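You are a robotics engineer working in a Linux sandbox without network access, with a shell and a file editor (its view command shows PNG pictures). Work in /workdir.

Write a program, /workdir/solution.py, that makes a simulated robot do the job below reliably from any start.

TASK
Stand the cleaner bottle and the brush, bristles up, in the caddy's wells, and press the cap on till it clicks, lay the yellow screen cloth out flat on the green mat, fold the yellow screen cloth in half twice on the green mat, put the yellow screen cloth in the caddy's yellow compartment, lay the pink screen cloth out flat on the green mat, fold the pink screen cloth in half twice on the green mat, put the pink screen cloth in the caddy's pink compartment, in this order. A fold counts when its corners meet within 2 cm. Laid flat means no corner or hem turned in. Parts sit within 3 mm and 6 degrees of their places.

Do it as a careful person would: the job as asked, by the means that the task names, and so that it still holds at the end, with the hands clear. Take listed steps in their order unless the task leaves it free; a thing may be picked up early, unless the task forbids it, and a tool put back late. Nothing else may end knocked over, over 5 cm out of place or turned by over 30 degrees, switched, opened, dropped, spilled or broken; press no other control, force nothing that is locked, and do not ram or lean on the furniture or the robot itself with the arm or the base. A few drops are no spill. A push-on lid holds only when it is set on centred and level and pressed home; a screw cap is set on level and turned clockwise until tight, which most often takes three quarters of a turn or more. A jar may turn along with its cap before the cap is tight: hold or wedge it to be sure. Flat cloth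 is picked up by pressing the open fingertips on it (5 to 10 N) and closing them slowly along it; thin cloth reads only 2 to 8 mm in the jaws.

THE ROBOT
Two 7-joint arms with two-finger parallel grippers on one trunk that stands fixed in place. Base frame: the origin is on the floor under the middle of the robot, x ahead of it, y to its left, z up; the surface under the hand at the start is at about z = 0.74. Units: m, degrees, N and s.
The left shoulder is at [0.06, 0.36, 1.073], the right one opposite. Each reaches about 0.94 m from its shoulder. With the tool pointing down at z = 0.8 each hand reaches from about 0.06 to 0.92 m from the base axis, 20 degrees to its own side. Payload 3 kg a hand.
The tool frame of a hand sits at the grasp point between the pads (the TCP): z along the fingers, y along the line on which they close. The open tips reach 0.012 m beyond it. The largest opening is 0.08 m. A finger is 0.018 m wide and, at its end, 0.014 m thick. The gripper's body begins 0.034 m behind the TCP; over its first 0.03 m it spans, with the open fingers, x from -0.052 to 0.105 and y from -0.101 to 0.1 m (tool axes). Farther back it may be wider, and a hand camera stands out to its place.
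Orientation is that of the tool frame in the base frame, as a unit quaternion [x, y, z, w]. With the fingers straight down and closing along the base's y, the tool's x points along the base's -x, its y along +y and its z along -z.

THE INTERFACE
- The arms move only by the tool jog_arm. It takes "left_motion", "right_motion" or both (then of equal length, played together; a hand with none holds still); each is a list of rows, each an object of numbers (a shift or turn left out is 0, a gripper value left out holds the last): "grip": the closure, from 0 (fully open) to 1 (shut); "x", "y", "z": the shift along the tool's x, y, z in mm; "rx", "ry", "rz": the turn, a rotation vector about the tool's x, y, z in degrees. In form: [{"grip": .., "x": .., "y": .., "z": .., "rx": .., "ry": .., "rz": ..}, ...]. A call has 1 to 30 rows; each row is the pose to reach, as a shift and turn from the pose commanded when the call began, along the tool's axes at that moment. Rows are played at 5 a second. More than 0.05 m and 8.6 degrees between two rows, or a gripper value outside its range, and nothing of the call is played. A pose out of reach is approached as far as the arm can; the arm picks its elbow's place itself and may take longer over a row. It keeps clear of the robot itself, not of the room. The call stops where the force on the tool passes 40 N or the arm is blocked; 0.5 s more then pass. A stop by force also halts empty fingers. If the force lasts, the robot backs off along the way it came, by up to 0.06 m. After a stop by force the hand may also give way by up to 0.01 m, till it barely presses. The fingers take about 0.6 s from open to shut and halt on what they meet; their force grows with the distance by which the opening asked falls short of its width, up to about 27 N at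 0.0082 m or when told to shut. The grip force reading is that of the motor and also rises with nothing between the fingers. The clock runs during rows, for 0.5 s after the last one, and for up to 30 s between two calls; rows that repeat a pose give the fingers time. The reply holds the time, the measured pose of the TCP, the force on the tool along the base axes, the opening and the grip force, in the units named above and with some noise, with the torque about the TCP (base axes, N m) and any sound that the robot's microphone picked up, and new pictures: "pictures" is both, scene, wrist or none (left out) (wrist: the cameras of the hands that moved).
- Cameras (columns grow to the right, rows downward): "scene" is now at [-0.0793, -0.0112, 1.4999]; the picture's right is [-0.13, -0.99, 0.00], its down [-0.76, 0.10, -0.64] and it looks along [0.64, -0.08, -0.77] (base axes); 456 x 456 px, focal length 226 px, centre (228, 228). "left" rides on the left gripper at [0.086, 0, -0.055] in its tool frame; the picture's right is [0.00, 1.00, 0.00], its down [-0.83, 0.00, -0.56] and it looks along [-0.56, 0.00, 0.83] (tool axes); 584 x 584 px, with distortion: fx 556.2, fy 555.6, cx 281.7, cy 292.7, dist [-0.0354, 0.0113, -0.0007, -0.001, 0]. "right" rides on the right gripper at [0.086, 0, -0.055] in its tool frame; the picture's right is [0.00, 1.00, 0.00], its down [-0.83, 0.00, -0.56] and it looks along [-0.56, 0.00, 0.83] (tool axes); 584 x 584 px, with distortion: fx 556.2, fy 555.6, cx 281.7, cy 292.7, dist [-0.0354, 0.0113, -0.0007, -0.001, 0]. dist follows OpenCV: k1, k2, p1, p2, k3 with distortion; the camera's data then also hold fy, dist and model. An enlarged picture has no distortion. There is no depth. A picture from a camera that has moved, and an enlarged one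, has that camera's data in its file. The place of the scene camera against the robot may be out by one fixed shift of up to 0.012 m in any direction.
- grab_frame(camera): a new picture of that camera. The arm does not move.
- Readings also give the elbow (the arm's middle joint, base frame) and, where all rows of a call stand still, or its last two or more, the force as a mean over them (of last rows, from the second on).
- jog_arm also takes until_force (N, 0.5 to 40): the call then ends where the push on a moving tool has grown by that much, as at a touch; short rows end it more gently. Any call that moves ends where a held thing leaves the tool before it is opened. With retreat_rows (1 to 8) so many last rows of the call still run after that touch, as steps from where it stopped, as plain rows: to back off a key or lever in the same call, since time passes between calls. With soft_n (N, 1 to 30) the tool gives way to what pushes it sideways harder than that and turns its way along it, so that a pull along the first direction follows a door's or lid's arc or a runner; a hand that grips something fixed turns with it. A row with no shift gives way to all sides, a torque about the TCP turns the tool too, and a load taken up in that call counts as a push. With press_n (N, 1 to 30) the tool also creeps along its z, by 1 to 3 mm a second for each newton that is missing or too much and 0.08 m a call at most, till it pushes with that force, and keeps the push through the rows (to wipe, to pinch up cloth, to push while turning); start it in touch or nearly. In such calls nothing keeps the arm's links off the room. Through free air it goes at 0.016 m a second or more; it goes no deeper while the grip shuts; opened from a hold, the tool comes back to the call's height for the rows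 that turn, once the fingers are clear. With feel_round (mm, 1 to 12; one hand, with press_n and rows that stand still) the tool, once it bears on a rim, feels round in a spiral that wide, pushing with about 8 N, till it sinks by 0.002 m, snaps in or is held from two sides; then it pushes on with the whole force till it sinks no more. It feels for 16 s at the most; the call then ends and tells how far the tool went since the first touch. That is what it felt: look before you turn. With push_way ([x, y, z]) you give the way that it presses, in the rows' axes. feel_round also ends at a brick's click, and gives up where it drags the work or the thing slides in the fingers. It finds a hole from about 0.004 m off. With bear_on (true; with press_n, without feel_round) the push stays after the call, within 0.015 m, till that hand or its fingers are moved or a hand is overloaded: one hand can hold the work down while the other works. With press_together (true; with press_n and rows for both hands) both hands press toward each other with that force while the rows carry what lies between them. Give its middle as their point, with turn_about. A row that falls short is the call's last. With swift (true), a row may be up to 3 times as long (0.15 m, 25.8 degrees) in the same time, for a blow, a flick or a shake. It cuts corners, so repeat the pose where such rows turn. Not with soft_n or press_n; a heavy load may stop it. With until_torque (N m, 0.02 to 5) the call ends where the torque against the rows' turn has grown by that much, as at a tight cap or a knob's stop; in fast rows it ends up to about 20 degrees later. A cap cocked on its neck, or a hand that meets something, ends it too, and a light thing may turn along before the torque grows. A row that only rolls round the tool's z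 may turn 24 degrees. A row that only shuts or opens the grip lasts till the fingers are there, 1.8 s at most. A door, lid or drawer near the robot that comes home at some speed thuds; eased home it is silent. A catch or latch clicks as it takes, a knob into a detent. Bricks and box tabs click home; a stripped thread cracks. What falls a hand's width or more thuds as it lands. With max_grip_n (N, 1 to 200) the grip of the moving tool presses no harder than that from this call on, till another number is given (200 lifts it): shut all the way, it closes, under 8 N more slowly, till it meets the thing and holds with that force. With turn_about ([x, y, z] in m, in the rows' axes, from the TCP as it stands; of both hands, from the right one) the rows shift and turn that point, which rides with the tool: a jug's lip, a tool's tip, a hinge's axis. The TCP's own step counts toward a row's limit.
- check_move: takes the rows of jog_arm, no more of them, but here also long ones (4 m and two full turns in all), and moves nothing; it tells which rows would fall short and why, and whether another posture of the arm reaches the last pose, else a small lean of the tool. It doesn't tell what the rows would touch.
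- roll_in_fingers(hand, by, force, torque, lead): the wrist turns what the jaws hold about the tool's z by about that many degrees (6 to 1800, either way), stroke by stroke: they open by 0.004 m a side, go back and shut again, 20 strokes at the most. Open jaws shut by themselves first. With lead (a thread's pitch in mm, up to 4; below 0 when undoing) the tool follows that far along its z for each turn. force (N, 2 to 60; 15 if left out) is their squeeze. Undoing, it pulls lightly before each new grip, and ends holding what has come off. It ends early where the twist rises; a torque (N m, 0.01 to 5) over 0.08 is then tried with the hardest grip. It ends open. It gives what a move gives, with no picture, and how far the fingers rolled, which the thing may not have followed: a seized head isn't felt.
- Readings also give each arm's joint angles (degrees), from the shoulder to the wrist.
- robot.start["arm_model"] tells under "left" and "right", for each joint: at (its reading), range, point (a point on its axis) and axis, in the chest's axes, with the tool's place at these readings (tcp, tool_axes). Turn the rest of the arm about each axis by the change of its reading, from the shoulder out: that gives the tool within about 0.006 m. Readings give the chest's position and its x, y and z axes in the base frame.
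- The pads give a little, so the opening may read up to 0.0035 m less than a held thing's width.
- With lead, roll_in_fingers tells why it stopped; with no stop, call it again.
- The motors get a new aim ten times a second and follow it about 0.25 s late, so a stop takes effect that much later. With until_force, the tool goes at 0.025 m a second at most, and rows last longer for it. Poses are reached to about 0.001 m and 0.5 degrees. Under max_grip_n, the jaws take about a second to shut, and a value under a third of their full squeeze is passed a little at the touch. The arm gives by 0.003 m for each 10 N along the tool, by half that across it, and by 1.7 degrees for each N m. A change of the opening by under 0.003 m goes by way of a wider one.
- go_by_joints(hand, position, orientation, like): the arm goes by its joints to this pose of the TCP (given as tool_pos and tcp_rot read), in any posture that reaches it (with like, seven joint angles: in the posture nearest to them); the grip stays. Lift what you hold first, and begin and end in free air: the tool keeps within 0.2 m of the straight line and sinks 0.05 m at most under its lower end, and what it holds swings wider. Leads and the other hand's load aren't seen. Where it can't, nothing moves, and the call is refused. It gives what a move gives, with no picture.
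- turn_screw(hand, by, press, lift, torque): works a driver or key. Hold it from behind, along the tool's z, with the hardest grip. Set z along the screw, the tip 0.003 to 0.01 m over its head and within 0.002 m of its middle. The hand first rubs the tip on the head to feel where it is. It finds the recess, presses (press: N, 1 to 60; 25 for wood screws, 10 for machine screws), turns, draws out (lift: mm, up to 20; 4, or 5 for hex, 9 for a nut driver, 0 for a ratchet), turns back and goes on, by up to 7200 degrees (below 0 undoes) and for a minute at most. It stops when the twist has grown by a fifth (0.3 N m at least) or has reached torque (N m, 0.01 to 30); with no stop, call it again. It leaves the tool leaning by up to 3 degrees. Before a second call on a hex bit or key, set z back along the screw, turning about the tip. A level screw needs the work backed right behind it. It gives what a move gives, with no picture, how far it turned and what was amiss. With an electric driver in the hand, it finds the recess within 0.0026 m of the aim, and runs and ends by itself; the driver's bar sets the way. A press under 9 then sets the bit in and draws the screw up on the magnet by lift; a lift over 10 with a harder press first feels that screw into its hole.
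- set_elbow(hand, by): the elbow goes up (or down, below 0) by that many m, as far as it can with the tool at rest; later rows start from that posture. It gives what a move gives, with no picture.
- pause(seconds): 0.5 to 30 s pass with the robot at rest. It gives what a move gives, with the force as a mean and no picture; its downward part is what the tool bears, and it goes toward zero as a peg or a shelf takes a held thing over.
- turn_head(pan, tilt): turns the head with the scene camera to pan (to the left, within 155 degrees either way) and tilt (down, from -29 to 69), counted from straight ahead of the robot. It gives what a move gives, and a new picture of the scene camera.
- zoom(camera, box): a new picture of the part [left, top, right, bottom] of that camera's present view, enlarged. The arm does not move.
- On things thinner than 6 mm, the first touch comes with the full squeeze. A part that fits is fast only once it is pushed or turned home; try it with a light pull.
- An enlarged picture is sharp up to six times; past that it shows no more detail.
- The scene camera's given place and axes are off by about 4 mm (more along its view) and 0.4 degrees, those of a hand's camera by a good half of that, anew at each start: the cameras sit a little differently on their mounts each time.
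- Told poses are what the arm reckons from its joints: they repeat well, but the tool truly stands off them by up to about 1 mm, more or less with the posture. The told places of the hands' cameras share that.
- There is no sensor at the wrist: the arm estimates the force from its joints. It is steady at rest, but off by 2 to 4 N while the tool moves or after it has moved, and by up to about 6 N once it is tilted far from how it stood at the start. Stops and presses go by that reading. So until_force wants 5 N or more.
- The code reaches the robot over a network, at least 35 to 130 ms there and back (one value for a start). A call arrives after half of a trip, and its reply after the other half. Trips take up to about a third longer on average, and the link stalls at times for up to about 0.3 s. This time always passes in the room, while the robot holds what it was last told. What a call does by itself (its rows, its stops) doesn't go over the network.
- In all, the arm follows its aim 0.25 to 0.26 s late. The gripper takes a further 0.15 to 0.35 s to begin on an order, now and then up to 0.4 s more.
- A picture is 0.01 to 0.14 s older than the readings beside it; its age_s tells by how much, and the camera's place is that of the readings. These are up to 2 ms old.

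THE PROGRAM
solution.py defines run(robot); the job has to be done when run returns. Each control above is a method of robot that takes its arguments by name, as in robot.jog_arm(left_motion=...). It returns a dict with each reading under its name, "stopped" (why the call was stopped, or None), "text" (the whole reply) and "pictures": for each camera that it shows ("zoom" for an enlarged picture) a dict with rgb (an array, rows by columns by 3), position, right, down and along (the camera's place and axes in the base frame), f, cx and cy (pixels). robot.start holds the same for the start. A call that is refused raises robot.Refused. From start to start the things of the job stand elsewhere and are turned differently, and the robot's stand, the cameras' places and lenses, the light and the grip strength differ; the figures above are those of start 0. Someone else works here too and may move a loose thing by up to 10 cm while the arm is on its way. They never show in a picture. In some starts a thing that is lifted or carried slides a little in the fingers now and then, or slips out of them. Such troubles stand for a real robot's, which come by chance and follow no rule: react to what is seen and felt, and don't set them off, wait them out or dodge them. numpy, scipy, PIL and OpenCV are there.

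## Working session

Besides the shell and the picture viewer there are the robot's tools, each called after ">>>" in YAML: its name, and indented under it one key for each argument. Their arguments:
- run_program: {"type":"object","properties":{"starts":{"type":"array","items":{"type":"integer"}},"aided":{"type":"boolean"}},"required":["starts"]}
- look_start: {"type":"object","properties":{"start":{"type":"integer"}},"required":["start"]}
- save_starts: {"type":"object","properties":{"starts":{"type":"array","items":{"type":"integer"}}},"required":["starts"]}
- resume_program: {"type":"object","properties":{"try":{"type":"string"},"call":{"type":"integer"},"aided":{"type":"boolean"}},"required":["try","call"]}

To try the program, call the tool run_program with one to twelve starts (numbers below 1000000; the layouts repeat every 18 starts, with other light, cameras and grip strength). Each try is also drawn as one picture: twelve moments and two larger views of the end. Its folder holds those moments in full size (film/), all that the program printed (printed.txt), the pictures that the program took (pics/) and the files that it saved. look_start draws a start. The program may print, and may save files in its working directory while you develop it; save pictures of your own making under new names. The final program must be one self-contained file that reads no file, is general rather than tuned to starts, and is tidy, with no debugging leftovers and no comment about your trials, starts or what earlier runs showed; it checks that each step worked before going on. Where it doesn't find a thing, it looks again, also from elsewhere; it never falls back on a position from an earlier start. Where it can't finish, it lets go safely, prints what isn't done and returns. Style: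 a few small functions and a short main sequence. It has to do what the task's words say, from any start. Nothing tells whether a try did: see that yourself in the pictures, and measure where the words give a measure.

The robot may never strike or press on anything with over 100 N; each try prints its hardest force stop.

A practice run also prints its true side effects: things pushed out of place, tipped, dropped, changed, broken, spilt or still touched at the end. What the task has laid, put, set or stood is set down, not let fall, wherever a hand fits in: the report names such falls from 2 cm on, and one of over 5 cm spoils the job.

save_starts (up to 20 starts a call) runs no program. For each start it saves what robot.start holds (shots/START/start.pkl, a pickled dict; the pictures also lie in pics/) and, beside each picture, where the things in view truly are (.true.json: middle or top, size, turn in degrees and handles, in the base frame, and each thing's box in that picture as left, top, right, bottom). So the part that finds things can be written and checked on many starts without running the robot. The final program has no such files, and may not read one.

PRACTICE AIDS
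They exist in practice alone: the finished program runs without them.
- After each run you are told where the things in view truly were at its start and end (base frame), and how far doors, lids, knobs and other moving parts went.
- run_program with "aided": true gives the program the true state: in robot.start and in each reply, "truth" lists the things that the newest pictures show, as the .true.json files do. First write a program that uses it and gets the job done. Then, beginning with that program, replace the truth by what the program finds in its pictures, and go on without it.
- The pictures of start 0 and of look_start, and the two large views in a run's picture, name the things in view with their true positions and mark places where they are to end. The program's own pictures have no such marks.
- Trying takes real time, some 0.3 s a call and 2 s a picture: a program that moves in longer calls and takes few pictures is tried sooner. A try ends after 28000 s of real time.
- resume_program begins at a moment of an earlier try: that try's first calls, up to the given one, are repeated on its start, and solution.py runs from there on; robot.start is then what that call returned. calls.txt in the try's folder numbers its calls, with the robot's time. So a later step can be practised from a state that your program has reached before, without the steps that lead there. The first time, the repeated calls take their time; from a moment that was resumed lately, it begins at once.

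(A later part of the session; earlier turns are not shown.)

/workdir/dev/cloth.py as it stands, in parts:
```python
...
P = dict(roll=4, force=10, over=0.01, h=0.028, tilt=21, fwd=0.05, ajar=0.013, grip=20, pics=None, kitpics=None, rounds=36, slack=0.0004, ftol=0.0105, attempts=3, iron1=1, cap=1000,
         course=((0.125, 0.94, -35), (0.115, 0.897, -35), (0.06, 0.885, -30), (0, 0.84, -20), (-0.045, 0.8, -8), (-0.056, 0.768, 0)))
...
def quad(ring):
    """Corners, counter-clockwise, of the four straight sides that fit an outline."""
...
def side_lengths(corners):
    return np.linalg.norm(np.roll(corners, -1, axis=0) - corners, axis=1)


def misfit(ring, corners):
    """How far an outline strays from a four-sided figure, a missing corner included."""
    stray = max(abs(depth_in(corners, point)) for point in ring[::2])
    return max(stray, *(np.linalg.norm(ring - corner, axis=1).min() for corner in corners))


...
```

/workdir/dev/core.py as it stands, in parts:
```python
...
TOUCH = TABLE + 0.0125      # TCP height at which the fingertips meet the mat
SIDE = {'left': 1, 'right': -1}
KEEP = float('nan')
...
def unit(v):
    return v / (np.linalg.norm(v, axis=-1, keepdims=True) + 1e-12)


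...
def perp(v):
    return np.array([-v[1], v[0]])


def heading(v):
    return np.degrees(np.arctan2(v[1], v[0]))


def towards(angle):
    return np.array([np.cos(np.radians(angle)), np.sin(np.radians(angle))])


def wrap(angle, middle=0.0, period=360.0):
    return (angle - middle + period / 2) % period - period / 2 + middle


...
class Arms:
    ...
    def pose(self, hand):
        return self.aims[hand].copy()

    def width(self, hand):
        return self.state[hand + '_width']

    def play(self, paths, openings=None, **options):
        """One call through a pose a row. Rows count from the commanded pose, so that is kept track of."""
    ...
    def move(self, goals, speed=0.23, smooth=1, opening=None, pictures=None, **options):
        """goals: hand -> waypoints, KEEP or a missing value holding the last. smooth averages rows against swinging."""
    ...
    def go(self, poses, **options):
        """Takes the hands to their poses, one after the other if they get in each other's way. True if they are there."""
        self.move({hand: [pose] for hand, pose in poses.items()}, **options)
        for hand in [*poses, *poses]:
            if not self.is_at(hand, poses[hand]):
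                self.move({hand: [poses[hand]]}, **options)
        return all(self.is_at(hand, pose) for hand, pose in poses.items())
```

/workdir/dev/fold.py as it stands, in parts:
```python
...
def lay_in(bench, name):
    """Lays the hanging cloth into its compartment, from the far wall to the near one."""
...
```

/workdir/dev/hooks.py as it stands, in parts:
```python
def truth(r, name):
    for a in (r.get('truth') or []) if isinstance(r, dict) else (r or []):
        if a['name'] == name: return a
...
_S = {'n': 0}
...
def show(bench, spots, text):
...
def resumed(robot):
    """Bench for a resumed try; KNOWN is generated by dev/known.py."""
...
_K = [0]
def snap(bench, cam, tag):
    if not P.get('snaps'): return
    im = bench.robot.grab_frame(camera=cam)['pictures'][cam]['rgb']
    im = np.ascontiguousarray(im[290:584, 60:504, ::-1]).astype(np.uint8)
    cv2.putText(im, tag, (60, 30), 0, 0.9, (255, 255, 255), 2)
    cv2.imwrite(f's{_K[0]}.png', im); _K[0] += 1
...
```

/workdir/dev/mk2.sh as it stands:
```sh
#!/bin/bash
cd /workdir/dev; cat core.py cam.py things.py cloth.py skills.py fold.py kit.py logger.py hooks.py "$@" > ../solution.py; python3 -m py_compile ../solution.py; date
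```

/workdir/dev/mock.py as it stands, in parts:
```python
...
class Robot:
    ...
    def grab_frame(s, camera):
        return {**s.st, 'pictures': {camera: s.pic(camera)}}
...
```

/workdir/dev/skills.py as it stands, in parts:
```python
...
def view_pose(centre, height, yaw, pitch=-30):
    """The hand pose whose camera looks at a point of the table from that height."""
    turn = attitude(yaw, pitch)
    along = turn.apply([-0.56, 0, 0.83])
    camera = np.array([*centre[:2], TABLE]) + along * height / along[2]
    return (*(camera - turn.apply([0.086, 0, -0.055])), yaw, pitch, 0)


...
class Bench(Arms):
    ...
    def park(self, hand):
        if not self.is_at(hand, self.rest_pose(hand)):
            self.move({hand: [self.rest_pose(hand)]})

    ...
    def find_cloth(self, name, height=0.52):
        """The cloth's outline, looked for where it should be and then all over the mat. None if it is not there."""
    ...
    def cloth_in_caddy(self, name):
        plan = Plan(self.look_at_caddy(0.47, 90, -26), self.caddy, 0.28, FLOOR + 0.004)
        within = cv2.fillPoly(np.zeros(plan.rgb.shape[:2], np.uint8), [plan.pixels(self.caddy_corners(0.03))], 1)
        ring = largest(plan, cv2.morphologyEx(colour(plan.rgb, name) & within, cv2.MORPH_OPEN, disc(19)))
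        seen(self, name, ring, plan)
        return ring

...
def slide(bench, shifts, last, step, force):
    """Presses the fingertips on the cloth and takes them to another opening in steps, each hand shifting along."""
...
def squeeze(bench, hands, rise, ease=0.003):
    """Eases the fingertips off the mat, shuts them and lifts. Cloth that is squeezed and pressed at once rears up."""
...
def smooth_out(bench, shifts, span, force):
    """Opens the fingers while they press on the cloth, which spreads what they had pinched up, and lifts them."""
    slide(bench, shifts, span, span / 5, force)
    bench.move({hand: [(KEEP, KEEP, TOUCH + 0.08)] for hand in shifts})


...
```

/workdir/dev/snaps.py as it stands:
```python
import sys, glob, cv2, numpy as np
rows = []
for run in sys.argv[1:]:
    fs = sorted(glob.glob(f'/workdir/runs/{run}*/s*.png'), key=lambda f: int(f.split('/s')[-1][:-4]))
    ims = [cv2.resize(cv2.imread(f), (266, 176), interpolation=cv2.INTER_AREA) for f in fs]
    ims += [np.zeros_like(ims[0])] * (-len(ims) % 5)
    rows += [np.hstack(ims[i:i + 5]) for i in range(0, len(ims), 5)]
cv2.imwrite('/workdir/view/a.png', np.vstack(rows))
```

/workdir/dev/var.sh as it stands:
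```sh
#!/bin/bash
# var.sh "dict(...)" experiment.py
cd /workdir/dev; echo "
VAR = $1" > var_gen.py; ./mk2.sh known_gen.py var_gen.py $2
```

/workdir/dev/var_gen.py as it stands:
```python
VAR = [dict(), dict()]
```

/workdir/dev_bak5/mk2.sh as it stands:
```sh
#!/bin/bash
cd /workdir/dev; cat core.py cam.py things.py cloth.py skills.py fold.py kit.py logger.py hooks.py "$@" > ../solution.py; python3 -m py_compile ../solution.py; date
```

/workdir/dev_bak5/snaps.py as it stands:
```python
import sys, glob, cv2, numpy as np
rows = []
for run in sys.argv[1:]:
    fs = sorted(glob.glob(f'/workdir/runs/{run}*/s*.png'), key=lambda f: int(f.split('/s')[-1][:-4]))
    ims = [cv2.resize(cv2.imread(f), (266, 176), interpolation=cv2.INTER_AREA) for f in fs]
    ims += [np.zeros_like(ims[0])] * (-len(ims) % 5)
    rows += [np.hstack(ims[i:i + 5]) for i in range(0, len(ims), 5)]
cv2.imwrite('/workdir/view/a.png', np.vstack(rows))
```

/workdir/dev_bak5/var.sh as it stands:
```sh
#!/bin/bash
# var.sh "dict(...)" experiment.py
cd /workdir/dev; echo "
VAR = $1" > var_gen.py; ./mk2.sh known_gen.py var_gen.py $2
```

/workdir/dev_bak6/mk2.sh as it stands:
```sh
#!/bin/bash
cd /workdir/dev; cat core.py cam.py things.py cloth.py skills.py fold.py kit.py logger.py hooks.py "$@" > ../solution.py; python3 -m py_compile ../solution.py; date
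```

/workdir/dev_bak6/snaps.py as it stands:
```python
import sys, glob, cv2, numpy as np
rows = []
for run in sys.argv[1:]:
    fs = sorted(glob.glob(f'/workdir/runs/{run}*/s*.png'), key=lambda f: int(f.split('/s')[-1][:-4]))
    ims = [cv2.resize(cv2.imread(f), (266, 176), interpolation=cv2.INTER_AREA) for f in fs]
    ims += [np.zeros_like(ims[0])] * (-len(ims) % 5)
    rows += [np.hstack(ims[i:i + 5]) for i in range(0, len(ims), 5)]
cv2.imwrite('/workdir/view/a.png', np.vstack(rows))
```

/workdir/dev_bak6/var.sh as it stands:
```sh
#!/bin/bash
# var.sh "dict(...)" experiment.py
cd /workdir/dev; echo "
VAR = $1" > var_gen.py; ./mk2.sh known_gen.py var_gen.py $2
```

View /workdir/view/a.png

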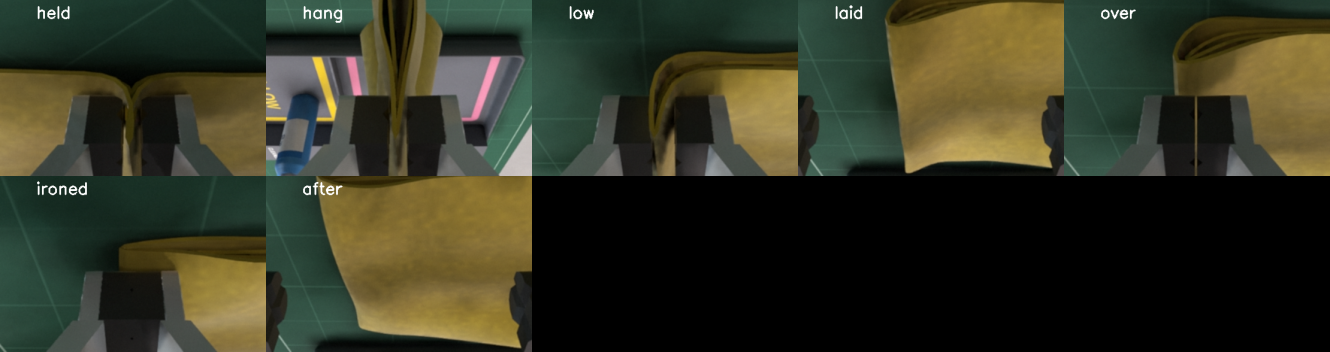

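```bash
cd /workdir; sed -n '70,76p' runs/050_start3/calls.txt | cut -c1-120; cat dev/known.py; cat dev/known_gen.py | cut -c1-600
```

```text
70 167.5 s jog_arm
71 171.2 s jog_arm
72 174.5 s jog_arm
73 175.2 s jog_arm
74 177.8 s jog_arm
75 179.7 s jog_arm
76 180.7 s jog_arm
"""known.py run:start:call[:tag] ... -> dev/known_gen.py"""
import sys, json, re
out = []
for i, a in enumerate(sys.argv[1:]):
    run, s, call = a.split(':')[:3]
    L = [json.loads(l) for l in open(f'/workdir/runs/{run}_start{s}/log.jsonl')]
    total = len([l for l in open(f'/workdir/runs/{run}_start{s}/calls.txt') if re.match(r'\s*\d', l)])
    R = [d for d in L if 'reply' in d]
    n = total if call == 'end' else int(call)
    r = R[n - (total - len(R)) - 1]['reply']
    errors = eval([d['note'] for d in L if d.get('note', '').startswith('errors')][0][7:])
    cad = [d['note'] for d in L if d.get('note', '').startswith('caddy')]
    if cad: caddy = eval(cad[0][6:])
    else:
        t = [t for d in R for t in d['reply'].get('truth', []) if t['name'] == 'cleaning caddy'][0]; caddy = t['centre'][:2] + [t['yaw']]
    out.append(dict(start=int(s), tag=i, key=r['left_tool_pos'] + r['right_tool_pos'] + [r['time'] * 0.01], errors=errors, caddy=caddy))
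    print(f'runs/{run}_start{s}', n, r['time'])
open('/workdir/dev/known_gen.py', 'w').write('\nKNOWN = ' + repr(out) + '\n')

KNOWN = [{'start': 3, 'tag': 0, 'key': [0.5782, 0.0276, 1.0993, 0.449, -0.2728, 1.0296, 1.44], 'errors': {'left': [0.00114, -0.00069, 0.00375, -0.00418, -0.00355, 0.00323], 'right': [0.00334, -0.00495, 0.00205, -0.00455, -0.00458, -0.00069]}, 'caddy': [0.591, -0.241, -90.0]}]
```

```bash
cd /workdir; cat > dev/h9.py <<'E'

def now(bench, tag):
    bench.robot.grab_frame(camera='scene')
    K = np.array(truth(bench.robot.last_truth, 'yellow screen cloth')['own_corners'])
    print(tag, max(round(1000 * np.linalg.norm(K[i] - K[j])) for i, j in combinations(range(4), 2)), str(((K - K.mean(0)) * 1000).round().astype(int).tolist()).replace(' ', ''), bench.width('right'))

def run(robot):
    robot, bench, start, tag = resumed(robot); name = 'yellow'
    P.update(snaps=1); bench.places[name] = np.array([0.5, 0.0]); ahead = crease = np.array([-1.0, 0])
    V = dict(dict(iron=((0.008, 0.025), (0.018, 0.014)), depth=0.036, span=0.05, roll=4, force=5, last=0.012, ease=0.002, pitch=-12, stow=0), **VAR); print(VAR)
    base = {hand: bench.pose(hand) for hand in SIDE}
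    bench.move({hand: [()] for hand in SIDE}, opening=0.001)
    bench.move({hand: [(*(p[:2] + ahead * x), TOUCH + z) for x, z in V['iron']] for hand, p in base.items()}, speed=0.04)
    bench.move({hand: [(KEEP, KEEP, TOUCH + 0.03)] for hand in SIDE}); snap(bench, 'left', 'ironed'); now(bench, 'ironed')
    bench.move({hand: [(KEEP, KEEP, TOUCH + 0.08)] for hand in SIDE})
    corners = quad(bench.find_cloth(name, 0.45)); print(side_lengths(corners).round(3))
    k = max(range(4), key=lambda k: (corners[k] + corners[(k + 1) % 4]) @ crease)
    middle, ahead = (corners[k] + corners[(k + 1) % 4]) / 2, -perp(unit(corners[(k + 1) % 4] - corners[k]))
    yaw = wrap(heading(ahead) + 90, 80, 180)
    at = middle + ahead * (V['span'] / 2 - V['depth'])
    bench.park('left')
    bench.go({'right': (*at, TOUCH + 0.1, yaw, V['pitch'], V['roll'] * np.sign(towards(yaw - 90) @ ahead))}, opening=V['span'], max_grip_n=200)
    if V['force']:
        bench.move({'right': [(*at, TOUCH + 0.014)]})
        slide(bench, {'right': -ahead * (V['span'] - V['last']) / 2}, V['last'], 0.004, V['force']); snap(bench, 'right', 'slid')
    else:
        bench.move({'right': [(*at, TOUCH + V['z'])]}); snap(bench, 'right', 'down')
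        n = 8; p = bench.pose('right'); end = np.r_[middle - ahead * V['to'], TOUCH + V.get('z1', V['z']), p[3:]]
        bench.play({'right': [p + (end - p) * min(i / n, 1) for i in range(n + 2)]}, {'right': list(np.linspace(V['span'], V['last'], n + 1)[1:])}); snap(bench, 'right', 'slid')
    squeeze(bench, ['right'], 0.004, V['ease']); snap(bench, 'right', f"w{bench.width('right') * 1000:.1f}")
    bench.move({'right': [(*(middle - ahead * 0.07), 0.85, KEEP, KEEP, 0), (*(middle - ahead * 0.12), 0.93)]}, speed=0.1, smooth=3); snap(bench, 'right', 'hang'); now(bench, 'hang')
    if V['stow']:
        lay_in(bench, name); now(bench, 'laid'); ring = bench.cloth_in_caddy(name); print(side_lengths(quad(ring)).round(3), misfit(ring, quad(ring))); show(bench, {}, '')
E
dev/var.sh "dict()" h9.py
```

```text
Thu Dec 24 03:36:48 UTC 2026
```

>>> resume_program:
  try: "runs/050_start3"
  call: 73
  aided: true

```text
start 3: the program ran to its end; ended at 202 s after 19 calls; force stops 0; side effects: kit yellow is still touched; picture: runs/051_start3/film.png
truly, at the start (base frame, m): cleaning caddy middle [0.591, -0.241, 0.758], turned -90.0 degrees; screen cleaner bottle middle [0.541, -0.241, 0.803], turned -90.0 degrees; dusting brush middle [0.641, -0.181, 0.791], turned -90.0 degrees; bottle cap middle [0.446, -0.176, 0.76], turned 90.0 degrees; yellow screen cloth middle [0.489, 0.358, 0.758], its own corners [[0.429, 0.288, 0.741], [0.477, 0.364, 0.741], [0.534, 0.458, 0.741], [0.571, 0.385, 0.753]], 21% lying open; green mat top [0.607, -0.075, 0.74], turned -90.0 degrees; caddy's yellow compartment top [0.494, -0.214, 0.744], turned -90.0 degrees; pink screen cloth middle [0.725, 0.354, 0.761], its own corners [[0.634, 0.305, 0.741], [0.67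, 0.413, 0.742], [0.682, 0.453, 0.769], [0.799, 0.278, 0.767]], 27% lying open; caddy's pink compartment top [0.688, -0.214, 0.744], turned -90.0 degrees; orange t-shirt middle [0.57, -0.547, 0.793], its own corners (two of the hem, then the upper outer ends) [[0.691, -0.526, 0.795], [0.687, -0.591, 0.79], [0.6, -0.618, 0.791], [0.605, -0.475, 0.793]], the middle of its top edge [0.696, -0.547, 0.789], 28% lying open; folded orange t-shirt middle [0.58, -0.553, 0.771], turned -89.0 degrees; folded orange t-shirt middle [0.588, -0.548, 0.75], turned -91.0 degrees
truly, at the end (base frame, m): cleaning caddy middle [0.591, -0.241, 0.758], turned -90.0 degrees; screen cleaner bottle middle [0.541, -0.241, 0.803], turned -90.0 degrees; dusting brush middle [0.645, -0.179, 0.791], turned -107.0 degrees; bottle cap middle [0.446, -0.176, 0.76], turned 90.0 degrees; yellow screen cloth middle [0.575, 0.013, 0.859], its own corners [[0.565, 0.073, 0.78], [0.564, 0.072, 0.782], [0.614, 0.053, 0.797], [0.58, 0.062, 0.776]], 9% lying open; green mat top [0.607, -0.075, 0.74], turned -90.0 degrees; caddy's yellow compartment top [0.494, -0.214, 0.744], turned -90.0 degrees; pink screen cloth middle [0.752, 0.434, 0.756], its own corners [[0.713, 0.381, 0.741], [0.729, 0.419, 0.741], [0.765, 0.501, 0.743], [0.765, 0.44, 0.798]], 17% lying open; caddy's pink compartment top [0.688, -0.214, 0.744], turned -90.0 degrees
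{}
ironed 21 [[0,0,-1],[-12,4,-1],[4,1,0],[7,-4,0]] 0.0
[0.151 0.148 0.152 0.155]
hang 56 [[-16,8,-4],[-17,8,-2],[33,-12,13],[-1,-3,-8]] 0.0042
```

```bash
cd /workdir; python3 dev/snaps.py 051
```

```text
(no output)
```

View /workdir/view/a.png

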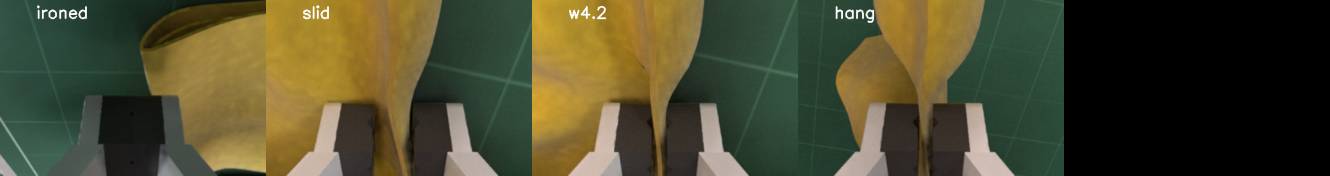

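```bash
cd /workdir; python3 - <<'E'
s = open('/workdir/dev/h9.py').read()
s = s[:s.index("    yaw = wrap(heading(ahead) + 90, 80, 180)")].replace("iron=((0.008, 0.025), (0.018, 0.014)), depth=0.036, span=0.05, roll=4, force=5,", "iron=((0.008, 0.025), (0.024, 0.006), (0.026, 0.002)), depth=0.016, span=0.05, force=10, tip=0,")
s += '''    yaw = wrap(heading(-ahead), 0)
    at = middle - ahead * V['depth']
    bench.park('left')
    bench.go({'right': (*at, TOUCH + 0.1, yaw, 0, 0)}, opening=V['span'], max_grip_n=200)
    bench.move({'right': [(*at, TOUCH + 0.012)]})
    slide(bench, {'right': np.zeros(2)}, V['last'] + 0.004, 0.005, V['force']); snap(bench, 'right', 'slid')
    squeeze(bench, ['right'], 0.004, 0.003); snap(bench, 'right', f"w{bench.width('right') * 1000:.1f}"); now(bench, 'held')
    way = [(*(at - ahead * 0.05), 0.84, KEEP, -V['tip'] * 0.6), (*(at - ahead * 0.1), 0.93, KEEP, -V['tip'])]
    bench.move({'right': way, 'left': [view_pose(at - ahead * 0.1 + (0, -0.12), 0.3, -90, 20)]}, speed=0.1, smooth=3, pictures='wrist'); snap(bench, 'right', 'hang'); now(bench, 'hang')
    cv2.imwrite(f's{_K[0]}.png', bench.state['pictures']['left']['rgb'][..., ::-1]); _K[0] += 1
    bench.move({'right': [way[0], (*(at + ahead * 0.02), TOUCH + 0.02, KEEP, 0), (*(at + ahead * 0.03), TOUCH + 0.008)]}, speed=0.1, smooth=3); snap(bench, 'right', 'low'); now(bench, 'low')
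    smooth_out(bench, {'right': np.zeros(2)}, 0.07, 6); now(bench, 'flat')
    ring = bench.find_cloth(name, 0.45); print(side_lengths(quad(ring)).round(3)); cv2.imwrite(f's{_K[0]}.png', _S['im'][210:510, 130:590])
'''
open('/workdir/dev/h10.py', 'w').write(s)
E
dev/var.sh "dict()" h10.py
```

```text
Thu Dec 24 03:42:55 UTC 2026
```

>>> resume_program:
  try: "runs/050_start3"
  call: 73
  aided: true

```text
start 3: the program ran to its end; ended at 213 s after 27 calls; force stops 0; side effects: none; picture: runs/052_start3/film.png
truly, at the start (base frame, m): cleaning caddy middle [0.591, -0.241, 0.758], turned -90.0 degrees; screen cleaner bottle middle [0.541, -0.241, 0.803], turned -90.0 degrees; dusting brush middle [0.641, -0.181, 0.791], turned -90.0 degrees; bottle cap middle [0.446, -0.176, 0.76], turned 90.0 degrees; yellow screen cloth middle [0.489, 0.358, 0.758], its own corners [[0.429, 0.288, 0.741], [0.477, 0.364, 0.741], [0.534, 0.458, 0.741], [0.571, 0.385, 0.753]], 21% lying open; green mat top [0.607, -0.075, 0.74], turned -90.0 degrees; caddy's yellow compartment top [0.494, -0.214, 0.744], turned -90.0 degrees; pink screen cloth middle [0.725, 0.354, 0.761], its own corners [[0.634, 0.305, 0.741], [0.67, 0.413, 0.742], [0.682, 0.453, 0.769], [0.799, 0.278, 0.767]], 27% lying open; caddy's pink compartment top [0.688, -0.214, 0.744], turned -90.0 degrees; orange t-shirt middle [0.57, -0.547, 0.793], its own corners (two of the hem, then the upper outer ends) [[0.691, -0.526, 0.795], [0.687, -0.591, 0.79], [0.6, -0.618, 0.791], [0.605, -0.475, 0.793]], the middle of its top edge [0.696, -0.547, 0.789], 28% lying open; folded orange t-shirt middle [0.58, -0.553, 0.771], turned -89.0 degrees; folded orange t-shirt middle [0.588, -0.548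, 0.75], turned -91.0 degrees
truly, at the end (base frame, m): cleaning caddy middle [0.591, -0.241, 0.758], turned -90.0 degrees; screen cleaner bottle middle [0.541, -0.241, 0.803], turned -90.0 degrees; dusting brush middle [0.645, -0.179, 0.791], turned -107.0 degrees; bottle cap middle [0.446, -0.176, 0.76], turned 90.0 degrees; yellow screen cloth middle [0.491, -0.008, 0.753], its own corners [[0.581, 0.034, 0.741], [0.495, 0.083, 0.745], [0.539, -0.025, 0.744], [0.584, 0.037, 0.743]], 25% lying open; green mat top [0.607, -0.075, 0.74], turned -90.0 degrees; caddy's yellow compartment top [0.494, -0.214, 0.744], turned -90.0 degrees; pink screen cloth middle [0.752, 0.434, 0.756], its own corners [[0.713, 0.381, 0.741], [0.729, 0.419, 0.741], [0.765, 0.501, 0.743], [0.765, 0.44, 0.798]], 17% lying open; caddy's pink compartment top [0.688, -0.214, 0.744], turned -90.0 degrees; orange t-shirt middle [0.57, -0.547, 0.793], its own corners (two of the hem, then the upper outer ends) [[0.691, -0.526, 0.795], [0.687, -0.591, 0.79], [0.6, -0.618, 0.791], [0.605, -0.475, 0.793]], the middle of its top edge [0.696, -0.547, 0.789], 28% lying open; folded orange t-shirt middle [0.58, -0.553, 0.771], turned -89.0 degrees; folded orange t-shirt middle [0.588, -0.548, 0.75], turned -91.0 degrees
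{}
ironed 17 [[4,-3,-1],[-8,1,-2],[-3,5,1],[8,-5,0]] 0.0
[0.152 0.149 0.154 0.161]
held 21 [[7,-1,0],[-5,4,-1],[-11,0,2],[10,-3,0]] 0.0085
hang 82 [[7,2,-20],[-42,3,-4],[24,-8,44],[11,2,-18]] 0.0085
low 128 [[31,8,-4],[-73,38,5],[10,-59,2],[31,12,-2]] 0.0085
flat 117 [[31,2,-2],[-55,51,2],[-11,-57,1],[34,5,0]] 0.0698
[0.174 0.195 0.11  0.154]
```

```bash
cd /workdir; python3 dev/snaps.py 052
```

```text
(no output)
```

View /workdir/view/a.png

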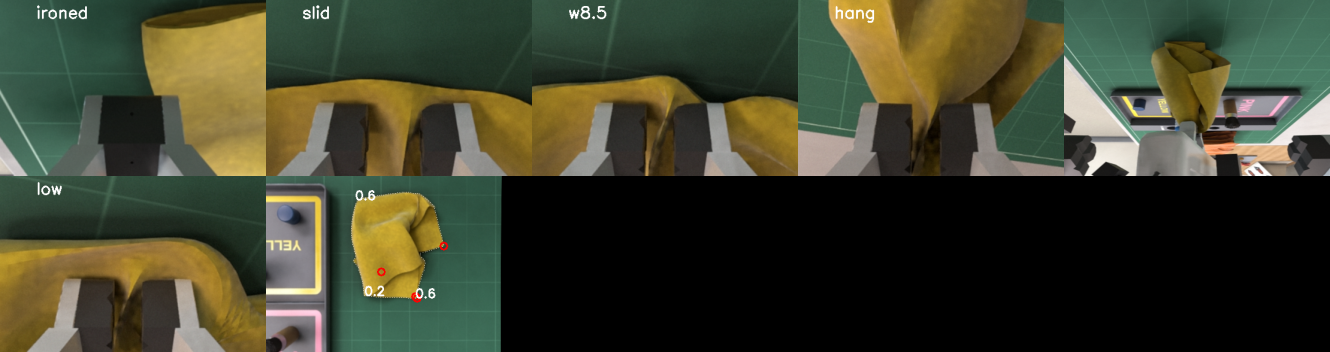

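```bash
cd /workdir; wc -l dev/*.py | tail -50
```

```text
   198 dev/fold.py
    14 dev/folds.py
    17 dev/fstat.py
    12 dev/g1.py
    25 dev/h1.py
    31 dev/h10.py
    13 dev/h2.py
    16 dev/h3.py
    32 dev/h4.py
    30 dev/h5.py
    42 dev/h6.py
    59 dev/h7.py
    31 dev/h8.py
    33 dev/h9.py
    77 dev/hooks.py
    26 dev/k0.py
    20 dev/k1.py
    20 dev/k2.py
    17 dev/k3.py
    11 dev/kinks.py
   148 dev/kit.py
    18 dev/known.py
     2 dev/known_gen.py
   122 dev/lib0.py
    27 dev/logger.py
    30 dev/main.py
    96 dev/mock.py
     4 dev/n.py
     9 dev/notes.py
    20 dev/off.py
    25 dev/p1.py
    18 dev/post.py
    68 dev/prim0.py
    20 dev/rel.py
    10 dev/rep.py
    11 dev/seq.py
    14 dev/sheet.py
    15 dev/showlog.py
   483 dev/skills.py
     8 dev/snaps.py
    30 dev/tenttest.py
   135 dev/things.py
    13 dev/tl.py
    21 dev/tucks.py
     3 dev/v0.py
     6 dev/v1.py
     2 dev/var_gen.py
    57 dev/vis0.py
    31 dev/x1.py
  3228 total
```

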